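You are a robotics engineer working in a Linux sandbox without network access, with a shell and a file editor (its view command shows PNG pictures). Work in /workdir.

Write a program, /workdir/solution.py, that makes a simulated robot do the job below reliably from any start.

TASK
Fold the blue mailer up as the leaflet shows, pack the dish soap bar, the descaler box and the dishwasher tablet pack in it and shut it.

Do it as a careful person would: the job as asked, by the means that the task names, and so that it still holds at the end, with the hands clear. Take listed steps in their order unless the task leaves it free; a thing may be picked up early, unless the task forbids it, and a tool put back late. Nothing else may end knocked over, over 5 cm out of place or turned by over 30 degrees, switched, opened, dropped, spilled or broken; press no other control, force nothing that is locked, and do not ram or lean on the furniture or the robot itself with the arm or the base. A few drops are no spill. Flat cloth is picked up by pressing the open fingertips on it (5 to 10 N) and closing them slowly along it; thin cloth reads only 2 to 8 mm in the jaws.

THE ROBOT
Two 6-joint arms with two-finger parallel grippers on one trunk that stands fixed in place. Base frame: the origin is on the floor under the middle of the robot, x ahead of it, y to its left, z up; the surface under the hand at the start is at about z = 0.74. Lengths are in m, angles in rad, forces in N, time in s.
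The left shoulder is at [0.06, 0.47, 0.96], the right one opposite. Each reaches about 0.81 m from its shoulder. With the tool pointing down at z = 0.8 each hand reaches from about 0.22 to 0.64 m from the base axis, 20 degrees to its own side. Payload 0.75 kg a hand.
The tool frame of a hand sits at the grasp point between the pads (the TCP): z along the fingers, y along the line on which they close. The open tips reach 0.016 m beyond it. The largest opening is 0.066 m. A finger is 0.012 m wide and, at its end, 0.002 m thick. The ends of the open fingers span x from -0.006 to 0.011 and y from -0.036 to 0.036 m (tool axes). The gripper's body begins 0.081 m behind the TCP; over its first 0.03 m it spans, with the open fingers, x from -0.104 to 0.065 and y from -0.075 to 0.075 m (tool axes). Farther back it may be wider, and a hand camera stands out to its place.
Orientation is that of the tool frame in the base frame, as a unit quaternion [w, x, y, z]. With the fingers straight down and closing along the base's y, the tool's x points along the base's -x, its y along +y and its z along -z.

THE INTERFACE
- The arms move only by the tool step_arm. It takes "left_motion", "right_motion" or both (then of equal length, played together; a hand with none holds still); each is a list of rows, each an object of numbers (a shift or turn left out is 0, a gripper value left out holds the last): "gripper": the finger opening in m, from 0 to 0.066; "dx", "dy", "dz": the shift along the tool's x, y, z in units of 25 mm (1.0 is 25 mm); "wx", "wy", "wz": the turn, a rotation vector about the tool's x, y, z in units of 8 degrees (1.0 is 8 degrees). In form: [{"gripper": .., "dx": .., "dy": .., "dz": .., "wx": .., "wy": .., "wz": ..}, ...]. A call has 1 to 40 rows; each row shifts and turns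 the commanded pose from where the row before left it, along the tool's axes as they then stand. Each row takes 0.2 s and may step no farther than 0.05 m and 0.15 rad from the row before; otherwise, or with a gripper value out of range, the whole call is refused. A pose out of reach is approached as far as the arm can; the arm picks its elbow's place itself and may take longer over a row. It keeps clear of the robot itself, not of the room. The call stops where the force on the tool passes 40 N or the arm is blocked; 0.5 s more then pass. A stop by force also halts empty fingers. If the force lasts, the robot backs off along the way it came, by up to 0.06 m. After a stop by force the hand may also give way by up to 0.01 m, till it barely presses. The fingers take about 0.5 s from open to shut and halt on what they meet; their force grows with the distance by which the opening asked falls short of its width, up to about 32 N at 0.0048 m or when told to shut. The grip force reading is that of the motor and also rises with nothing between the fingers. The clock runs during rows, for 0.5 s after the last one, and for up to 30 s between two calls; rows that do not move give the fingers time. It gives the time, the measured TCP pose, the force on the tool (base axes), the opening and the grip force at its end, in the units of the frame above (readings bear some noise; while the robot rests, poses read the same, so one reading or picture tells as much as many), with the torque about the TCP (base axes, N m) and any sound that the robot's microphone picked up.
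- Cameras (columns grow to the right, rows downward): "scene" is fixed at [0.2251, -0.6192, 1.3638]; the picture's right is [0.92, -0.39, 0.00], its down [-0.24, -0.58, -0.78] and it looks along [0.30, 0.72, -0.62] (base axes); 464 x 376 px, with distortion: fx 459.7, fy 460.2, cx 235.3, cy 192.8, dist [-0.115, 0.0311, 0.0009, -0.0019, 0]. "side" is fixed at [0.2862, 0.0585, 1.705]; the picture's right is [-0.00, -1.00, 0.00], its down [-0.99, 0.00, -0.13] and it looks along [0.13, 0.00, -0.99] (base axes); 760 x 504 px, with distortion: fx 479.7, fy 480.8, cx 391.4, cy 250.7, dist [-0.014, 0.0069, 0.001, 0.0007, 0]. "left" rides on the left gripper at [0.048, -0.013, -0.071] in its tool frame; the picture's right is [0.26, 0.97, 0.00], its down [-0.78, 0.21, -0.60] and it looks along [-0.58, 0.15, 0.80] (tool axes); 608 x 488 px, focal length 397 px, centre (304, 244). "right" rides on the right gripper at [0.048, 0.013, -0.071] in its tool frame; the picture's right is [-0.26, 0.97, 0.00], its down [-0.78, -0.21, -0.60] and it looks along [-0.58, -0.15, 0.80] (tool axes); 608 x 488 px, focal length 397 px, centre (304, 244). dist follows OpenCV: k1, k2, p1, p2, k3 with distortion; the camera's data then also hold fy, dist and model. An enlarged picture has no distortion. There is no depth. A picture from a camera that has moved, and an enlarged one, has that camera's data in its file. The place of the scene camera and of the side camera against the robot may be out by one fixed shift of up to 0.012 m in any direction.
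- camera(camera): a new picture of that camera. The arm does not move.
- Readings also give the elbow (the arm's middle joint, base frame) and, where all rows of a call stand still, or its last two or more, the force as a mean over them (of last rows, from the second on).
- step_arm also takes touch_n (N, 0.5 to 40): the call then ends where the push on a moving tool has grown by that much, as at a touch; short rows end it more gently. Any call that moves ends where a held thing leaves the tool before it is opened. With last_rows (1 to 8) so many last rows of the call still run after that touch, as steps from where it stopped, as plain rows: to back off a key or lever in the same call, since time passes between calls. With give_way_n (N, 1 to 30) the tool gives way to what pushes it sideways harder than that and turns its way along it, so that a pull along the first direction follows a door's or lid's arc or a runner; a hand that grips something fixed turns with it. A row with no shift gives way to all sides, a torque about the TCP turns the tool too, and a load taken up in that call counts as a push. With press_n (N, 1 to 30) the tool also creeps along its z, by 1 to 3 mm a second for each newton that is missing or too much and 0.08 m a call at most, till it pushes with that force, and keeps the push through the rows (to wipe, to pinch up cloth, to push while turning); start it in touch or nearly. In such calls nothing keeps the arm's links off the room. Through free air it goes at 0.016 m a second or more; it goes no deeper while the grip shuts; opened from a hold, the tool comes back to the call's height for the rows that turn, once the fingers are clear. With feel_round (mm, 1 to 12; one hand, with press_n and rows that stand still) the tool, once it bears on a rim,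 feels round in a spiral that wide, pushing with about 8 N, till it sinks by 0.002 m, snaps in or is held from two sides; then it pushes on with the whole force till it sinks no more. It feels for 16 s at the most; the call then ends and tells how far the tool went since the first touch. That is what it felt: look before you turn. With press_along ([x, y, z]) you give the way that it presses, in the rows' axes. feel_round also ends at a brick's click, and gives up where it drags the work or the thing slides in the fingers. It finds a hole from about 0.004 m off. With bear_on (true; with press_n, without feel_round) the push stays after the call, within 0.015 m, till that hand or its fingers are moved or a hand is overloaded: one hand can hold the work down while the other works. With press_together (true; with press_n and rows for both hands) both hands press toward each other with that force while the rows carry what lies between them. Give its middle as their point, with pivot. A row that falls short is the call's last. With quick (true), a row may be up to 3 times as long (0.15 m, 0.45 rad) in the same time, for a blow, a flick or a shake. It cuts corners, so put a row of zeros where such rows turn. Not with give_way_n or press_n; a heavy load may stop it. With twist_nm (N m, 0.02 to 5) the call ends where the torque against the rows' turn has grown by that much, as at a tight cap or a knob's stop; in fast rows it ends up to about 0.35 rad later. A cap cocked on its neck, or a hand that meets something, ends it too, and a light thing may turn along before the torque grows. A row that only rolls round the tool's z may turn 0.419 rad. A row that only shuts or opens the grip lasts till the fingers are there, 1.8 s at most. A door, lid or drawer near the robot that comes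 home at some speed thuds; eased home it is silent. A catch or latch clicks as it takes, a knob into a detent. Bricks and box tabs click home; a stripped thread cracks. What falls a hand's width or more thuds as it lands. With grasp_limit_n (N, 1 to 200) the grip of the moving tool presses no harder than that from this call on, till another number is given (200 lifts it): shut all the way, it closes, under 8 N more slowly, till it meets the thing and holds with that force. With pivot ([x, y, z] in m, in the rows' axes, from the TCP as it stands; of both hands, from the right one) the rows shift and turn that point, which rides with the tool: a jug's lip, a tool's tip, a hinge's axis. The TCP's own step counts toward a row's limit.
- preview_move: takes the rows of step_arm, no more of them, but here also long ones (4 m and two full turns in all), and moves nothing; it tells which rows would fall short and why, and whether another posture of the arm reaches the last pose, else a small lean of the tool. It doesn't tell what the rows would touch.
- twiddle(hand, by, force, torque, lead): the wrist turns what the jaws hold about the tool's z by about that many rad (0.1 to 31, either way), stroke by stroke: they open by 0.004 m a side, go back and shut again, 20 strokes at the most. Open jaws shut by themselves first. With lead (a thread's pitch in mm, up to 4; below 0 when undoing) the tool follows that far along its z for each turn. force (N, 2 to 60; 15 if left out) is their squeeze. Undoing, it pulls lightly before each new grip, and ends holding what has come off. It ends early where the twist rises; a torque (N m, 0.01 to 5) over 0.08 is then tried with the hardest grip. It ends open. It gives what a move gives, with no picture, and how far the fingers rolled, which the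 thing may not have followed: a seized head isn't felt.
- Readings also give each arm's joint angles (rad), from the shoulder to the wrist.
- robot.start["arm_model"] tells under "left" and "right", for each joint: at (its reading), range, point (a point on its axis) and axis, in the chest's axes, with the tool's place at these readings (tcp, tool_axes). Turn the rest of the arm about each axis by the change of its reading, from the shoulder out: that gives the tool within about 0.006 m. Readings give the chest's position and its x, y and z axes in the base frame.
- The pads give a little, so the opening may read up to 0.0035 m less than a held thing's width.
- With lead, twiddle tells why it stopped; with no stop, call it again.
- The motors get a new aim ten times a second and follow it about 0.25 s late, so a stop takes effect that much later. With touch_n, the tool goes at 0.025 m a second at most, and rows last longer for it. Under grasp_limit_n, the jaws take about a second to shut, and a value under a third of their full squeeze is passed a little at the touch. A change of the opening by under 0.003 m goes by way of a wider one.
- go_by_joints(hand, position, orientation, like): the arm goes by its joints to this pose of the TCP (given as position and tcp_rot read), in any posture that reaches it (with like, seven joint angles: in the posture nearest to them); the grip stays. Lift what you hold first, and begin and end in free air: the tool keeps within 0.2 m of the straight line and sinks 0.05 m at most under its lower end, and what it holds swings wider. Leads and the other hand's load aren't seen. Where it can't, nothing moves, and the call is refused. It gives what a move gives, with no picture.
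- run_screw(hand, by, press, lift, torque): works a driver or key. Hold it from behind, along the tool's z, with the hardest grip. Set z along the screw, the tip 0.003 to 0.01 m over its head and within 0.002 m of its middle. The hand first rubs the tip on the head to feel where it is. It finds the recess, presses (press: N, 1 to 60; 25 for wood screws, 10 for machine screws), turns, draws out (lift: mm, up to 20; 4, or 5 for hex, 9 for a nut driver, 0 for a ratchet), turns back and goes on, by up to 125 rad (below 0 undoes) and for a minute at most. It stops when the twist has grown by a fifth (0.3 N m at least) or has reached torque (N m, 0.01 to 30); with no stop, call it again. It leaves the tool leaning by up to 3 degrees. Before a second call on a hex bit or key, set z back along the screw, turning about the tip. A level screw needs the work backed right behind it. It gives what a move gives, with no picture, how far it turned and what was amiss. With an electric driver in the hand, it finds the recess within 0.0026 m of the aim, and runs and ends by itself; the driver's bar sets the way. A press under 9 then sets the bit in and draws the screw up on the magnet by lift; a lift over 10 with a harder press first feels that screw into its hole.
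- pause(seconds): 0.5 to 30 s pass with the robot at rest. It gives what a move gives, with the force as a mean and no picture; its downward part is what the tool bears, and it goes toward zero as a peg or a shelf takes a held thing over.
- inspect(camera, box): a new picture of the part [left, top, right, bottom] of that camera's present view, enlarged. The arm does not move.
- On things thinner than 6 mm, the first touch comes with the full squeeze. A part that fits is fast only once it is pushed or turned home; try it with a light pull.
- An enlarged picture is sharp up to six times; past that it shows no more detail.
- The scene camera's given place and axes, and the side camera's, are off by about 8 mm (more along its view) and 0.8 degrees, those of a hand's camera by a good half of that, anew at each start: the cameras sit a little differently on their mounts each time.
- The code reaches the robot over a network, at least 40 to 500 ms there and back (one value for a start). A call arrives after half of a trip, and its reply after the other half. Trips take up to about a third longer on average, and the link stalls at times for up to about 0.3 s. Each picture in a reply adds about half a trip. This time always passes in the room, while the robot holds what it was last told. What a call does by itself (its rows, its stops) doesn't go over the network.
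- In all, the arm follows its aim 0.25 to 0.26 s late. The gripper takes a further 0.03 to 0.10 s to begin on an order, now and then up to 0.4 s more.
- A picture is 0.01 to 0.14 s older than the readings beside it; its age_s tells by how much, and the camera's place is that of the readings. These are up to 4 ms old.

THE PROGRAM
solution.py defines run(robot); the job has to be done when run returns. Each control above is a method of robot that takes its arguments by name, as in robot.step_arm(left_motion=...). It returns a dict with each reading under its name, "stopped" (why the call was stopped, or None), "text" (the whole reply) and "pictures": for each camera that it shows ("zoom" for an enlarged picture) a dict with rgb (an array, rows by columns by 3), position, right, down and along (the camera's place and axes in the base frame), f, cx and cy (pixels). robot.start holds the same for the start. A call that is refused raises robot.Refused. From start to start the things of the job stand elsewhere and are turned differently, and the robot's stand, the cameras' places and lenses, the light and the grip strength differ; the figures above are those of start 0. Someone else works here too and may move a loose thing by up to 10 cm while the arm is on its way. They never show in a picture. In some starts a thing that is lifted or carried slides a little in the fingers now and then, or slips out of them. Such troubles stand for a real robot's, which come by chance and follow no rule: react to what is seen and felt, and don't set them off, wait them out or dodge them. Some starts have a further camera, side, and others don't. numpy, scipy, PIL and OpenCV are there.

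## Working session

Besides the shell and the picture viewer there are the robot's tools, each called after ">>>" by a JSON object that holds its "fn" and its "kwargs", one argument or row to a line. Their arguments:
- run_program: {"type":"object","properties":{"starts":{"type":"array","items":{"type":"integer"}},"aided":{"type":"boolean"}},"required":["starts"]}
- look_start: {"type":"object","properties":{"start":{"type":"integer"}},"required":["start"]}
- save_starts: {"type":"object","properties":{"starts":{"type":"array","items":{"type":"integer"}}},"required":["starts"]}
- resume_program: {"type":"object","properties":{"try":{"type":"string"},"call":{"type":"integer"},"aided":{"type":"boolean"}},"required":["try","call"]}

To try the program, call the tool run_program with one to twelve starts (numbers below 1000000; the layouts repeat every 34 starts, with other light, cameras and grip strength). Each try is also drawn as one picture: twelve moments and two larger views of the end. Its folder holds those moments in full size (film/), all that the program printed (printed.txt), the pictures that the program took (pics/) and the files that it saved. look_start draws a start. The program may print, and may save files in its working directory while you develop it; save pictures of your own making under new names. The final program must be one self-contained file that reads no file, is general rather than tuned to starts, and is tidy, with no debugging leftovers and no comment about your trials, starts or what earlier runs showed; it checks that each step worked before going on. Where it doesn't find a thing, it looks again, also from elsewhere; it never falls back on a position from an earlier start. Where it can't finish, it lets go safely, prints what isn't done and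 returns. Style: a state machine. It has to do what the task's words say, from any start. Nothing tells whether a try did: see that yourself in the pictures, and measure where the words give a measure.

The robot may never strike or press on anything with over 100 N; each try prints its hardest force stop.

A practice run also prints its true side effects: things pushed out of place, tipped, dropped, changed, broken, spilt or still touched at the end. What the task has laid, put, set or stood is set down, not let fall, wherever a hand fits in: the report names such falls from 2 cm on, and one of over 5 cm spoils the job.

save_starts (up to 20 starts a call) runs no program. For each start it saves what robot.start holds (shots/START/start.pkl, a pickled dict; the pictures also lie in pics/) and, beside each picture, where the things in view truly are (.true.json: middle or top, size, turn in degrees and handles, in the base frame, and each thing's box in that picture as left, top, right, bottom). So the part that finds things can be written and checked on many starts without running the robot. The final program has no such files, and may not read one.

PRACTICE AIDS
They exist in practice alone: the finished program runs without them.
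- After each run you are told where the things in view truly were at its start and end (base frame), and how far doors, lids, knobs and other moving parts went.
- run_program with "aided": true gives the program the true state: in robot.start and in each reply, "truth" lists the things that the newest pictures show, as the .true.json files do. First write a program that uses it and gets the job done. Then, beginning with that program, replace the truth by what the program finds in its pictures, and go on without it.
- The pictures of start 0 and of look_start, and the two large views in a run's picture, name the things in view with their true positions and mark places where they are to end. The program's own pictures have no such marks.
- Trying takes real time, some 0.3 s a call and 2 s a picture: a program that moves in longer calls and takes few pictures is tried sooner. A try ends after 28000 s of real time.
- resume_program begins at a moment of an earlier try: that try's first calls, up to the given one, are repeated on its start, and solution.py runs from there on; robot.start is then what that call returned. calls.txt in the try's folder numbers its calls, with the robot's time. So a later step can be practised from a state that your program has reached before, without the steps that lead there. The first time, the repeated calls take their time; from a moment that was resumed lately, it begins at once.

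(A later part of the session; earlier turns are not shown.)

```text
truly, parts that move: blue mailer right outer wall turns from 90 (shut) to 0 (open) degrees: -0 at the start, -0.1 to 90.4 on the way, 80.2 at the end; blue mailer right wall top turns from 90 (shut) to 0 (open) degrees: -0 at the start, -0 to 75.6 on the way, 35.4 at the end; blue mailer right back ear turns from 90 (shut) to 0 (open) degrees: 0 at the start, -41.8 to 137.9 on the way, 73.2 at the end; blue mailer right front ear turns from 90 (shut) to 0 (open) degrees: -0 at the start, -50 to 134.8 on the way, 72.9 at the end; blue mailer right inner wall turns from 90 (shut) to 0 (open) degrees: -0 at the start, -0 to 13.3 on the way, 1.3 at the end; blue mailer back wall turns from 90 (shut) to 0 (open) degrees: -0 at the start, -0 to 153 on the way, 87.3 at the end; blue mailer front wall turns from 90 (shut) to 0 (open) degrees: 0 at the start, 0 to 155.4 on the way, 86.6 at the end; blue mailer right lid wing turns from 90 (shut) to 0 (open) degrees: 0 at the start, 0 to 0.1 on the way, 0.1 at the end
FAILED lay the blank straight 73
FAILED raise the right wall 477
FAILED raise the right wall 494
FAILED raise the right wall 511
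Not done: raise the right wall, lock the right wall, fold the left ears in, raise the left wall, lock the left wall, set the box down, pack the descaler box, pack the tablet pack, pack the soap bar, fold the left wing, fold the right wing, fold the tuck flap, shut the lid
calls 522 time 787.2

start 163: the program ran to its end; ended at 1054 s after 716 calls; force stops 0; side effects: none; picture: runs/072_start163/film.png
truly, at the start (base frame, m): blue mailer middle [0.401, -0.06, 0.741], turned -110.0 degrees; dish soap bar middle [0.39, 0.299, 0.749], turned -152.0 degrees; blue mailer inside top [0.405, -0.061, 0.743], turned -110.0 degrees; descaler box middle [0.604, 0.176, 0.748], turned 92.0 degrees; dishwasher tablet pack middle [0.614, -0.265, 0.748], turned -138.0 degrees; blue mailer right front ear middle [0.296, -0.127, 0.741], turned to -0.0 degrees (shut 90.0, open 0.0); blue mailer front wall middle [0.33, -0.033, 0.741], turned to 0.0 degrees (shut 90.0, open 0.0); blue mailer right outer wall middle [0.361, -0.167, 0.741], turned to -0.0 degrees (shut 90.0, open 0.0); blue mailer right wall top middle [0.349, -0.2, 0.741], turned to -0.0 degrees (shut 90.0, open 0.0); blue mailer left front ear middle [0.366, 0.06, 0.741], turned to -0.0 degrees (shut 90.0, open 0.0); blue mailer right inner wall middle [0.337, -0.232, 0.741], turned to -0.0 degrees (shut 90.0, open 0.0); blue mailer left inner wall middle [0.466, 0.113, 0.741], turned to -0.0 degrees (shut 90.0, open 0.0); blue mailer left wall top middle [0.454, 0.081, 0.741], turned to -0.0 degrees (shut 90.0, open 0.0); blue mailer right back ear middle [0.437, -0.179, 0.741], turned to 0.0 degrees (shut 90.0, open 0.0); blue mailer left outer wall middle [0.442, 0.048, 0.741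], turned to -0.0 degrees (shut 90.0, open 0.0); vent tube middle [0.472, 0.375, 0.8], turned -90.0 degrees
truly, at the end (base frame, m): blue mailer middle [0.378, -0.015, 0.741], turned -88.0 degrees; dish soap bar middle [0.39, 0.299, 0.749], turned -152.0 degrees; blue mailer inside top [0.382, -0.015, 0.743], turned -88.0 degrees; descaler box middle [0.6, 0.21, 0.748], turned -150.0 degrees; dishwasher tablet pack middle [0.614, -0.265, 0.748], turned -138.0 degrees; blue mailer right wall top middle [0.38, -0.095, 0.805], turned to 80.5 degrees (shut 90.0, open 0.0); blue mailer right lid wing middle [0.438, -0.108, 0.847], turned to 0.1 degrees (shut 90.0, open 0.0); blue mailer right front ear middle [0.353, -0.096, 0.772], turned to 89.3 degrees (shut 90.0, open 0.0); blue mailer right outer wall middle [0.38, -0.098, 0.773], turned to 89.6 degrees (shut 90.0, open 0.0); blue mailer right inner wall middle [0.38, -0.091, 0.775], turned to 98.8 degrees (shut 90.0, open 0.0); blue mailer right back ear middle [0.41, -0.094, 0.774], turned to 89.3 degrees (shut 90.0, open 0.0); vent tube middle [0.612, 0.375, 0.8], turned -90.0 degrees; blue mailer tuck flap middle [0.444, -0.013, 0.919], turned to 0.0 degrees (shut 90.0, open 0.0); blue mailer front wall middle [0.331, -0.016, 0.773], turned to 86.9 degrees (shut 90.0, open 0.0); blue mailer lid middle [0.436, -0.013, 0.848], turned to 0.7 degrees (shut 90.0, open 0.0); vent tube middle [0.542, 0.375, 0.8], turned -90.0 degrees
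truly, parts that move: blue mailer right front ear turns from 90 (shut) to 0 (open) degrees: -0 at the start, -52.8 to 139.2 on the way, 89.3 at the end; blue mailer front wall turns from 90 (shut) to 0 (open) degrees: 0 at the start, -0.1 to 156.2 on the way, 86.9 at the end; blue mailer right outer wall turns from 90 (shut) to 0 (open) degrees: -0 at the start, -0.1 to 90.4 on the way, 89.6 at the end; blue mailer right wall top turns from 90 (shut) to 0 (open) degrees: -0 at the start, -0 to 92.8 on the way, 80.5 at the end; blue mailer left front ear turns from 90 (shut) to 0 (open) degrees: -0 at the start, -52.8 to 136 on the way, 89.3 at the end; blue mailer right inner wall turns from 90 (shut) to 0 (open) degrees: -0 at the start, -0 to 111.1 on the way, 98.8 at the end; blue mailer left inner wall turns from 90 (shut) to 0 (open) degrees: -0 at the start, -0 to 109.5 on the way, 98.4 at the end; blue mailer left wall top turns from 90 (shut) to 0 (open) degrees: -0 at the start, -0 to 93.3 on the way, 80.9 at the end
FAILED lay the blank straight 57
pack the descaler box: no hand got over the descaler box
FAILED pack the descaler box 626
pack the descaler box: no hand got over the descaler box
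FAILED pack the descaler box 666
pack the descaler box: no hand got over the descaler box
FAILED pack the descaler box 706
while letting go: the left arm cannot reach [611. 226. 239.]
Not done: pack the descaler box, pack the tablet pack, pack the soap bar, fold the left wing, fold the right wing, fold the tuck flap, shut the lid
calls 716 time 1053.6

start 144: the program ran to its end; ended at 1171 s after 793 calls; force stops 0; side effects: none; picture: runs/072_start144/film.png
truly, at the start (base frame, m): blue mailer middle [0.353, -0.085, 0.741], turned -95.0 degrees; dish soap bar middle [0.407, 0.223, 0.749], turned 66.0 degrees; blue mailer inside top [0.357, -0.085, 0.743], turned -95.0 degrees; descaler box middle [0.475, 0.098, 0.748], turned -68.0 degrees; dishwasher tablet pack middle [0.486, -0.31, 0.748], turned -120.0 degrees; blue mailer right outer wall middle [0.342, -0.199, 0.741], turned to -0.0 degrees (shut 90.0, open 0.0); blue mailer right wall top middle [0.339, -0.234, 0.741], turned to -0.0 degrees (shut 90.0, open 0.0); blue mailer right back ear middle [0.419, -0.191, 0.741], turned to 0.0 degrees (shut 90.0, open 0.0); blue mailer right inner wall middle [0.336, -0.268, 0.741], turned to -0.0 degrees (shut 90.0, open 0.0); blue mailer right front ear middle [0.269, -0.177, 0.741], turned to -0.0 degrees (shut 90.0, open 0.0); blue mailer right lid wing middle [0.495, -0.193, 0.741], turned to 0.0 degrees (shut 90.0, open 0.0); blue mailer back wall middle [0.429, -0.092, 0.741], turned to -0.0 degrees (shut 90.0, open 0.0); blue mailer left front ear middle [0.286, 0.021, 0.741], turned to -0.0 degrees (shut 90.0, open 0.0); blue mailer left wall top middle [0.366, 0.065, 0.741], turned to -0.0 degrees (shut 90.0, open 0.0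); blue mailer left outer wall middle [0.363, 0.03, 0.741], turned to -0.0 degrees (shut 90.0, open 0.0); blue mailer left inner wall middle [0.369, 0.098, 0.741], turned to -0.0 degrees (shut 90.0, open 0.0)
truly, at the end (base frame, m): blue mailer middle [0.368, -0.053, 0.741], turned -88.0 degrees; dish soap bar middle [0.371, -0.052, 0.769], turned 2.0 degrees; blue mailer inside top [0.372, -0.053, 0.743], turned -88.0 degrees; descaler box middle [0.373, -0.017, 0.751], turned -1.0 degrees; dishwasher tablet pack middle [0.371, -0.077, 0.751], turned -178.0 degrees; vent tube middle [0.422, 0.325, 0.8], turned -90.0 degrees; vent tube middle [0.492, 0.325, 0.8], turned -90.0 degrees; vent tube middle [0.562, 0.325, 0.8], turned -90.0 degrees; bottle teat middle [0.402, 0.415, 0.758], turned -90.0 degrees; blue mailer right wall top middle [0.37, -0.133, 0.805], turned to 80.4 degrees (shut 90.0, open 0.0); bottle teat middle [0.487, 0.415, 0.758], turned -90.0 degrees; blue mailer right outer wall middle [0.37, -0.136, 0.773], turned to 89.6 degrees (shut 90.0, open 0.0); blue mailer right inner wall middle [0.37, -0.129, 0.775], turned to 98.8 degrees (shut 90.0, open 0.0); blue mailer right front ear middle [0.342, -0.134, 0.773], turned to 89.3 degrees (shut 90.0, open 0.0); blue mailer right lid wing middle [0.372, -0.121, 0.78], turned to 98.7 degrees (shut 90.0, open 0.0); blue mailer right back ear middle [0.395, -0.132, 0.771], turned to 89.4 degrees (shut 90.0, open 0.0)
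truly, parts that move: blue mailer right outer wall turns from 90 (shut) to 0 (open) degrees: -0 at the start, -0.1 to 90.4 on the way, 89.6 at the end; blue mailer right wall top turns from 90 (shut) to 0 (open) degrees: -0 at the start, -0 to 91.9 on the way, 80.4 at the end; blue mailer right back ear turns from 90 (shut) to 0 (open) degrees: 0 at the start, -39.4 to 141.5 on the way, 89.4 at the end; blue mailer right inner wall turns from 90 (shut) to 0 (open) degrees: -0 at the start, -0 to 111 on the way, 98.8 at the end; blue mailer right front ear turns from 90 (shut) to 0 (open) degrees: -0 at the start, -43 to 133.2 on the way, 89.3 at the end; blue mailer right lid wing turns from 90 (shut) to 0 (open) degrees: 0 at the start, 0 to 172 on the way, 98.7 at the end; blue mailer back wall turns from 90 (shut) to 0 (open) degrees: -0 at the start, -0 to 152.3 on the way, 91.2 at the end; blue mailer left front ear turns from 90 (shut) to 0 (open) degrees: -0 at the start, -43 to 136 on the way, 89.3 at the end
calls 793 time 1171.0
```

```bash
cd /workdir; ls; wc -l dev/final/*.py; ls runs 2>/dev/null | tail -3; cat tools/fl.py | head -60
```

```text
dev
pics
runs
shots
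solution.py
start0
tmp
tools
   124 dev/final/10_geometry.py
   189 dev/final/20_arm.py
   127 dev/final/30_mailer.py
   160 dev/final/40_view.py
    81 dev/final/50_calibration.py
   125 dev/final/52_tracking.py
    71 dev/final/55_items.py
    55 dev/final/60_room.py
   120 dev/final/70_body.py
   224 dev/final/75_poses.py
   190 dev/final/80_worker.py
   686 dev/final/90_job.py
  2152 total
072_start148
072_start159
072_start163
import sys,pickle,glob,json,os,time
sys.path.insert(0,'/workdir/tools'); from mont import mont
exec(compile(''.join(open(f).read() for f in sorted(glob.glob('/workdir/dev/final/*.py'))),'/workdir/tmp/all.py','exec'))
open('/workdir/tmp/all.py','w').write(''.join(open(f).read() for f in sorted(glob.glob('/workdir/dev/final/*.py'))))
np.set_printoptions(precision=1,suppress=True,linewidth=200)
TP=pickle.load(open('/workdir/tmp/true_pose.pkl','rb'))
def true_M(s): y,c=TP[s%34]; return on_table(c[0],c[1],np.degrees(y))
def start(s): return pickle.load(open(f'/workdir/shots/{s}/start.pkl','rb'))
def truth(s):
    T={}
    for f in glob.glob(f'/workdir/shots/{s}/pics/*.true.json'):
        for t in json.load(open(f))['things']: T[t['name']]=t
    return T
SAVED=list(range(34))+list(range(1020,1040))
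def rundir(n,s=None): return sorted(glob.glob(f'/workdir/runs/{n:03d}_start{"*" if s is None else s}'))
def overlay(view,rgb,m,col=(0,255,255),reach=3):
    im=rgb[:,:,::-1].copy()
    P=m.poses()
    for T,o in zip(P,OUTLINES):
        p=np.vstack([np.linspace(a,b,12) for a,b in zip(o,np.roll(o,-1,0))]); sg=np.sign((view.eye-T[:3,3])@T[:3,2]); Q=apply(T,np.c_[p,np.full(len(p),sg*1.4)]); uv,d=view.project(Q)
        vis=(m.first_hit(view.eye,Q-view.eye)>1-4/d)&(d>15)
        for i in range(len(uv)-1):
            if vis[i] and vis[i+1]: cv2.line(im,tuple(np.int32(uv[i]*8)),tuple(np.int32(uv[i+1]*8)),col,1,cv2.LINE_AA,3)
    if reach:
        p,_,a,ms=match_edges(view,m,reach)
        for u in view.project(p+a*ms[:,None])[0]: cv2.circle(im,tuple(np.int32(u*8)),12,(0,0,255),-1,cv2.LINE_AA,3)
    return im
def load_log(d):
    L=pickle.load(open(d+'/log.pkl','rb')); V=[e for e in L if e['kind']=='view']
    F=sorted((f for f in glob.glob(d+'/pics/*.png') if not os.path.basename(f).startswith('000')),key=lambda f:int(os.path.basename(f).split('_')[0]))
    for e,f in zip(V[::-1],F[::-1]): e['file']=f
    return L
def load_start(d):
    st=pickle.load(open(d+'/start.pkl','rb'))
    for n,p in st['pictures'].items(): p['rgb']=cv2.imread(f'{d}/pics/000_{n}.png')[:,:,::-1]
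    return st
def rgb_of(d,e): return cv2.imread(e['file'])[:,:,::-1]
def view_of(d,e):
    v=View({**e['meta'],'rgb':rgb_of(d,e)},e['source'],e['joints']); v.pose=e.get('pose',v.pose); return v
def load_job(d,call=None):
    import zlib
    M=pickle.load(open(d+'/marks.pkl','rb')); m=M[-1] if call is None else [m for m in M if m[1]==call or m[0]==call][-1]
    def un(o):
        if type(o) is tuple and len(o)==3 and isinstance(o[0],str) and o[0]=='@':
            x=object.__new__(globals()[o[1]]); x.__dict__.update(un(o[2])); return x
        if type(o) is dict: return {k:un(v) for k,v in o.items()}
        if type(o) is list: return [un(v) for v in o]
        return o
    return un(pickle.loads(zlib.decompress(m[2])))
```

```bash
cd /workdir; cat dev/final/80_worker.py
```

```text
# ---------------------------------------------------------------- working on the mailer

class Worker:
    """Moves the hands round the mailer without touching anything, holds it, and keeps track of it."""

    CLEARANCE = 18
    PINCHED = ("front wall", "tuck flap")
    FIXED = 0.3
    SURVEY = [((0, 0.3, -1), (1, 0.7, 0), (440, 10), 380), ((0, 0.25, -1), (1, 0, 0), (560, 100), 380),
              ((0, 0, -1), (1, 0, 0), (510, 280), 380), ((0, 0.35, -1), (0, -1, 0), (350, 290), 330),
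              ((-0.4, 0, -1), (1, 0, 0), (340, 280), 330), ((0, 0.6, -1), (0.3, 1, 0), (350, 40), 380)]
    LOOKS = [[((-0.3, 1, -0.55), (1, 0, 0), (25, 40, 50), 260), ((-0.3, 1, -1), (1, 0, 0), (25, 40, 50), 280)],
             [((0, 0.45, -1), (1, 0.3, 0), (0, 60, 20), 270), ((0, 0.7, -1), (1, 0, 0), (0, 60, 20), 300)]]

    def __init__(self, robot):
        self.body = Body(robot)
        self.arms = self.body.arms
        self.room, self.mailer, self.items = Room(), None, things_to_pack()
        self.holds = {LEFT: None, RIGHT: None}
        self.measured, self.doubts = dict.fromkeys(NAMES[1:], 0.0), dict.fromkeys(NAMES[1:], self.FIXED)

    def surroundings(self, side, without=None):
        points = [self.arms[-side].shape(self.arms[-side].joints)]
        points += [item.points() for item in self.items if item.frame is not None and item is not without]
        return cKDTree(np.vstack(points + ([self.mailer.points()] if self.mailer else [])))

    def clearance(self, side, q, grip, surroundings):
        points = self.arms[side].shape(q, grip)
        nearest = surroundings.query(points, distance_upper_bound=60)[0].min()
        return min(self.room.clearance(points), points[:, 2].min() + 3, nearest)

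    def is_free(self, side, T, grip, margin, without=None):
        q = self.arms[side].posture(T)
        return q is not None and q[4] > 0.25 and self.clearance(side, q, grip, self.surroundings(side, without)) > margin

    def rest_pose(self, side):
        return pose(axes_from(np.array([0, -0.2 * side, -1]), -X), [370, side * 330, 270])

    def route(self, side, target, grip):
        """The shortest joint path to target that keeps clear of everything."""
        arm, around = self.arms[side], self.surroundings(side)

        def near(T):
            poses = shift(z=60) @ T, T @ shift(z=-70), shift(y=80 * side, z=30) @ T, shift(z=130) @ T
            return [[]] + [[q] for q in map(arm.posture, poses) if q is not None]

        ends = [arm.goal, arm.posture(target)]
        if ends[1] is None:
            raise Trouble(f"the {arm.name} arm cannot reach {np.round(target[:3, 3])}")
        slack = [(arm.pose_at(q)[:3, 3], min(self.clearance(side, q, g, around) for g in grips))
                 for q, grips in zip(ends, ([arm.grip, grip], [grip]))]
        legs = {}

        def margin(a, b):
            key = a.tobytes(), b.tobytes()
            if key not in legs:
                margins = []
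                for q in np.linspace(a, b, int(np.abs((b - a) * [5, 5, 4, 2, 2, 1]).max() / 0.2) + 3)[1:]:
                    place = arm.pose_at(q)[:3, 3]
                    wanted = min([self.CLEARANCE] + [room - 3 + 0.2 * np.linalg.norm(place - at) for at, room in slack])
                    margins.append(self.clearance(side, q, grip, around) - wanted)
                legs[key] = min(margins)
            return legs[key]

        routes = [[ends[0], *away, *middle, *toward, ends[1]] for away, middle, toward
                  in itertools.product(near(arm.aim), ([], [arm.posture(self.rest_pose(side))]), near(target))]
        routes.sort(key=lambda path: np.abs(np.diff(path, axis=0) * [3, 3, 3, 1, 1, 1]).max(1).sum() + 0.1 * len(path))
        for tolerance in (0, 5, 10):
            for path in routes:
                if all(margin(a, b) >= -tolerance for a, b in zip(path, path[1:])):
                    return path[1:]
        raise Trouble(f"the {arm.name} hand has no free way to {np.round(target[:3, 3])}")

    def travel(self, side, target, grip):
        arm = self.arms[side]
        self.body.play({side: self.route(side, target, grip)}, {side: grip})
        self.body.true_up(side, may_anchor=not self.holds[-side])

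    def reach(self, side, T, grip):
        self.travel(side, self.mailer.frame @ T, grip)

    def approach(self, side, T, grip):
        """Reach toward the mailer; if the other hand does not hold it, see that it is still there."""
        frame = self.mailer.frame
        self.reach(side, T, grip)
        if not self.holds[-side]:
            self.measure()
            if not is_near(frame, self.mailer.frame, 10, 5):
                raise Trouble("the mailer has been moved")

    def go(self, side, poses, grip=None, load=None, **how):
        """Move a hand in straight lines through poses in the mailer's frame."""
        frame = self.mailer.frame
        self.body.move({side: [frame @ T for T in poses]}, grips={} if grip is None else {side: grip},
                       loads={} if load is None else {side: frame[:3, :3] @ load}, **how)

    def aim(self, side):
        return inverse(self.mailer.frame) @ self.arms[side].aim

    def press(self, side, name, T, force, grip=OPEN):
        """Hold the mailer down with the fingertips."""
        self.release(side)
        self.approach(side, shift(z=35) @ T, grip)
        self.go(side, [shift(z=7) @ T])
        self.body.settle(side)
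        self.holds[side] = name
        self.go(side, [T], pace=3)
        self.go(side, [T], load=-force * Z)

    def pinch(self, side, name, T, approach, force):
        """Take hold of a panel and bear down on it."""
        self.release(side)
        self.approach(side, approach @ T, 50)
        self.go(side, [T])
        self.body.settle(side)
        self.holds[side] = name
        self.go(side, [T, T], grip=0)
        if not self.is_holding(side, name):
            raise Trouble(f"the {SIDES[side]} hand did not get hold of the {name}")
        self.go(side, [T], load=-force * Z)

    def is_holding(self, side, name):
        return self.holds[side] == name and (name not in self.PINCHED or 1 < self.arms[side].opening < 5)

    def withdraw(self, side, grip):
        arm = self.arms[side]
        self.body.move({side: [arm.aim] * 2}, grips={side: grip}, loads={side: np.zeros(3)})
        self.holds[side] = None
        self.body.move({side: [shift(*35 * (Z - arm.aim[:3, 2])) @ arm.aim]})

    def release(self, side):
        if self.holds[side]:
            self.withdraw(side, 50 if self.holds[side] in self.PINCHED else self.arms[side].grip)

    def rest(self):
        """Let go, and take both hands out of the way."""
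        for side in (RIGHT, LEFT):
            self.release(side)
            if not is_near(self.arms[side].aim, self.rest_pose(side), 20, 10):
                self.travel(side, self.rest_pose(side), OPEN)

    def survey_views(self, distance=1.0):
        """Pictures of the whole table from high up, by both hands and by the fixed cameras."""
        views = []
        for direction, housing, (x, y), reach in self.SURVEY:
            for side, arm in self.arms.items():
                T = viewpoint(arm, direction, housing, np.array([x, side * y, 0]), reach * distance)
                if self.is_free(side, T, OPEN, self.CLEARANCE):
                    self.travel(side, T, OPEN)
                    views.append(self.body.hand_view(side))
        self.rest()
        return views + [self.body.fixed_view(name) for name in self.body.fixed]

    def look(self, side, choices):
        """A picture from the first of some viewpoints that the hand can take, in a list; else an empty list."""
        for direction, housing, (x, out, z), distance in choices:
            target = apply(self.mailer.frame, [x, side * out, z])
            T = viewpoint(self.arms[side], direction, housing, target, distance)
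            if self.is_free(side, T, OPEN, self.CLEARANCE):
                self.travel(side, T, OPEN)
                return [self.body.hand_view(side)]
        return []

    def fixed_views(self, radius=190):
        return [self.body.fixed_view(name, apply(self.mailer.frame, [20, 0, 50]), radius) for name in self.body.fixed]

    def expect(self, angles, doubt=30):
        """Note the angles that the next moves should leave, and how far from them the creases may be."""
        self.mailer = self.mailer.changed(**angles)
        self.doubts |= dict.fromkeys(angles, doubt)

    def measure(self, *lookers):
        """Look at the mailer, with these free hands too, and bring its pose and its angles up to date."""
        views = [view for side in lookers for choices in self.LOOKS for view in self.look(side, choices)]
        views += [self.body.hand_view(side) for side, arm in self.arms.items() if side not in lookers and arm.grip > 30]
        self.mailer = self.track(views + self.fixed_views())
        self.measured, self.doubts = self.mailer.angles, {name: min(doubt, 4) for name, doubt in self.doubts.items()}
        return self.measured

    def track(self, views):
        tracker = Tracker(views, self.mailer.frame[:3, 3])
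        mailer = tracker.fit(self.mailer, self.measured, self.doubts)
        if tracker.misfit(mailer) > 0.13:
            tracker = Tracker(views + self.fixed_views(330), self.mailer.frame[:3, 3])
            mailer = max(mailer, tracker.fit(tracker.search(self.mailer), self.measured, self.doubts), key=tracker.cover)
        if tracker.misfit(mailer) > 0.3:
            raise Trouble("the mailer does not look as it should")
        return mailer
```

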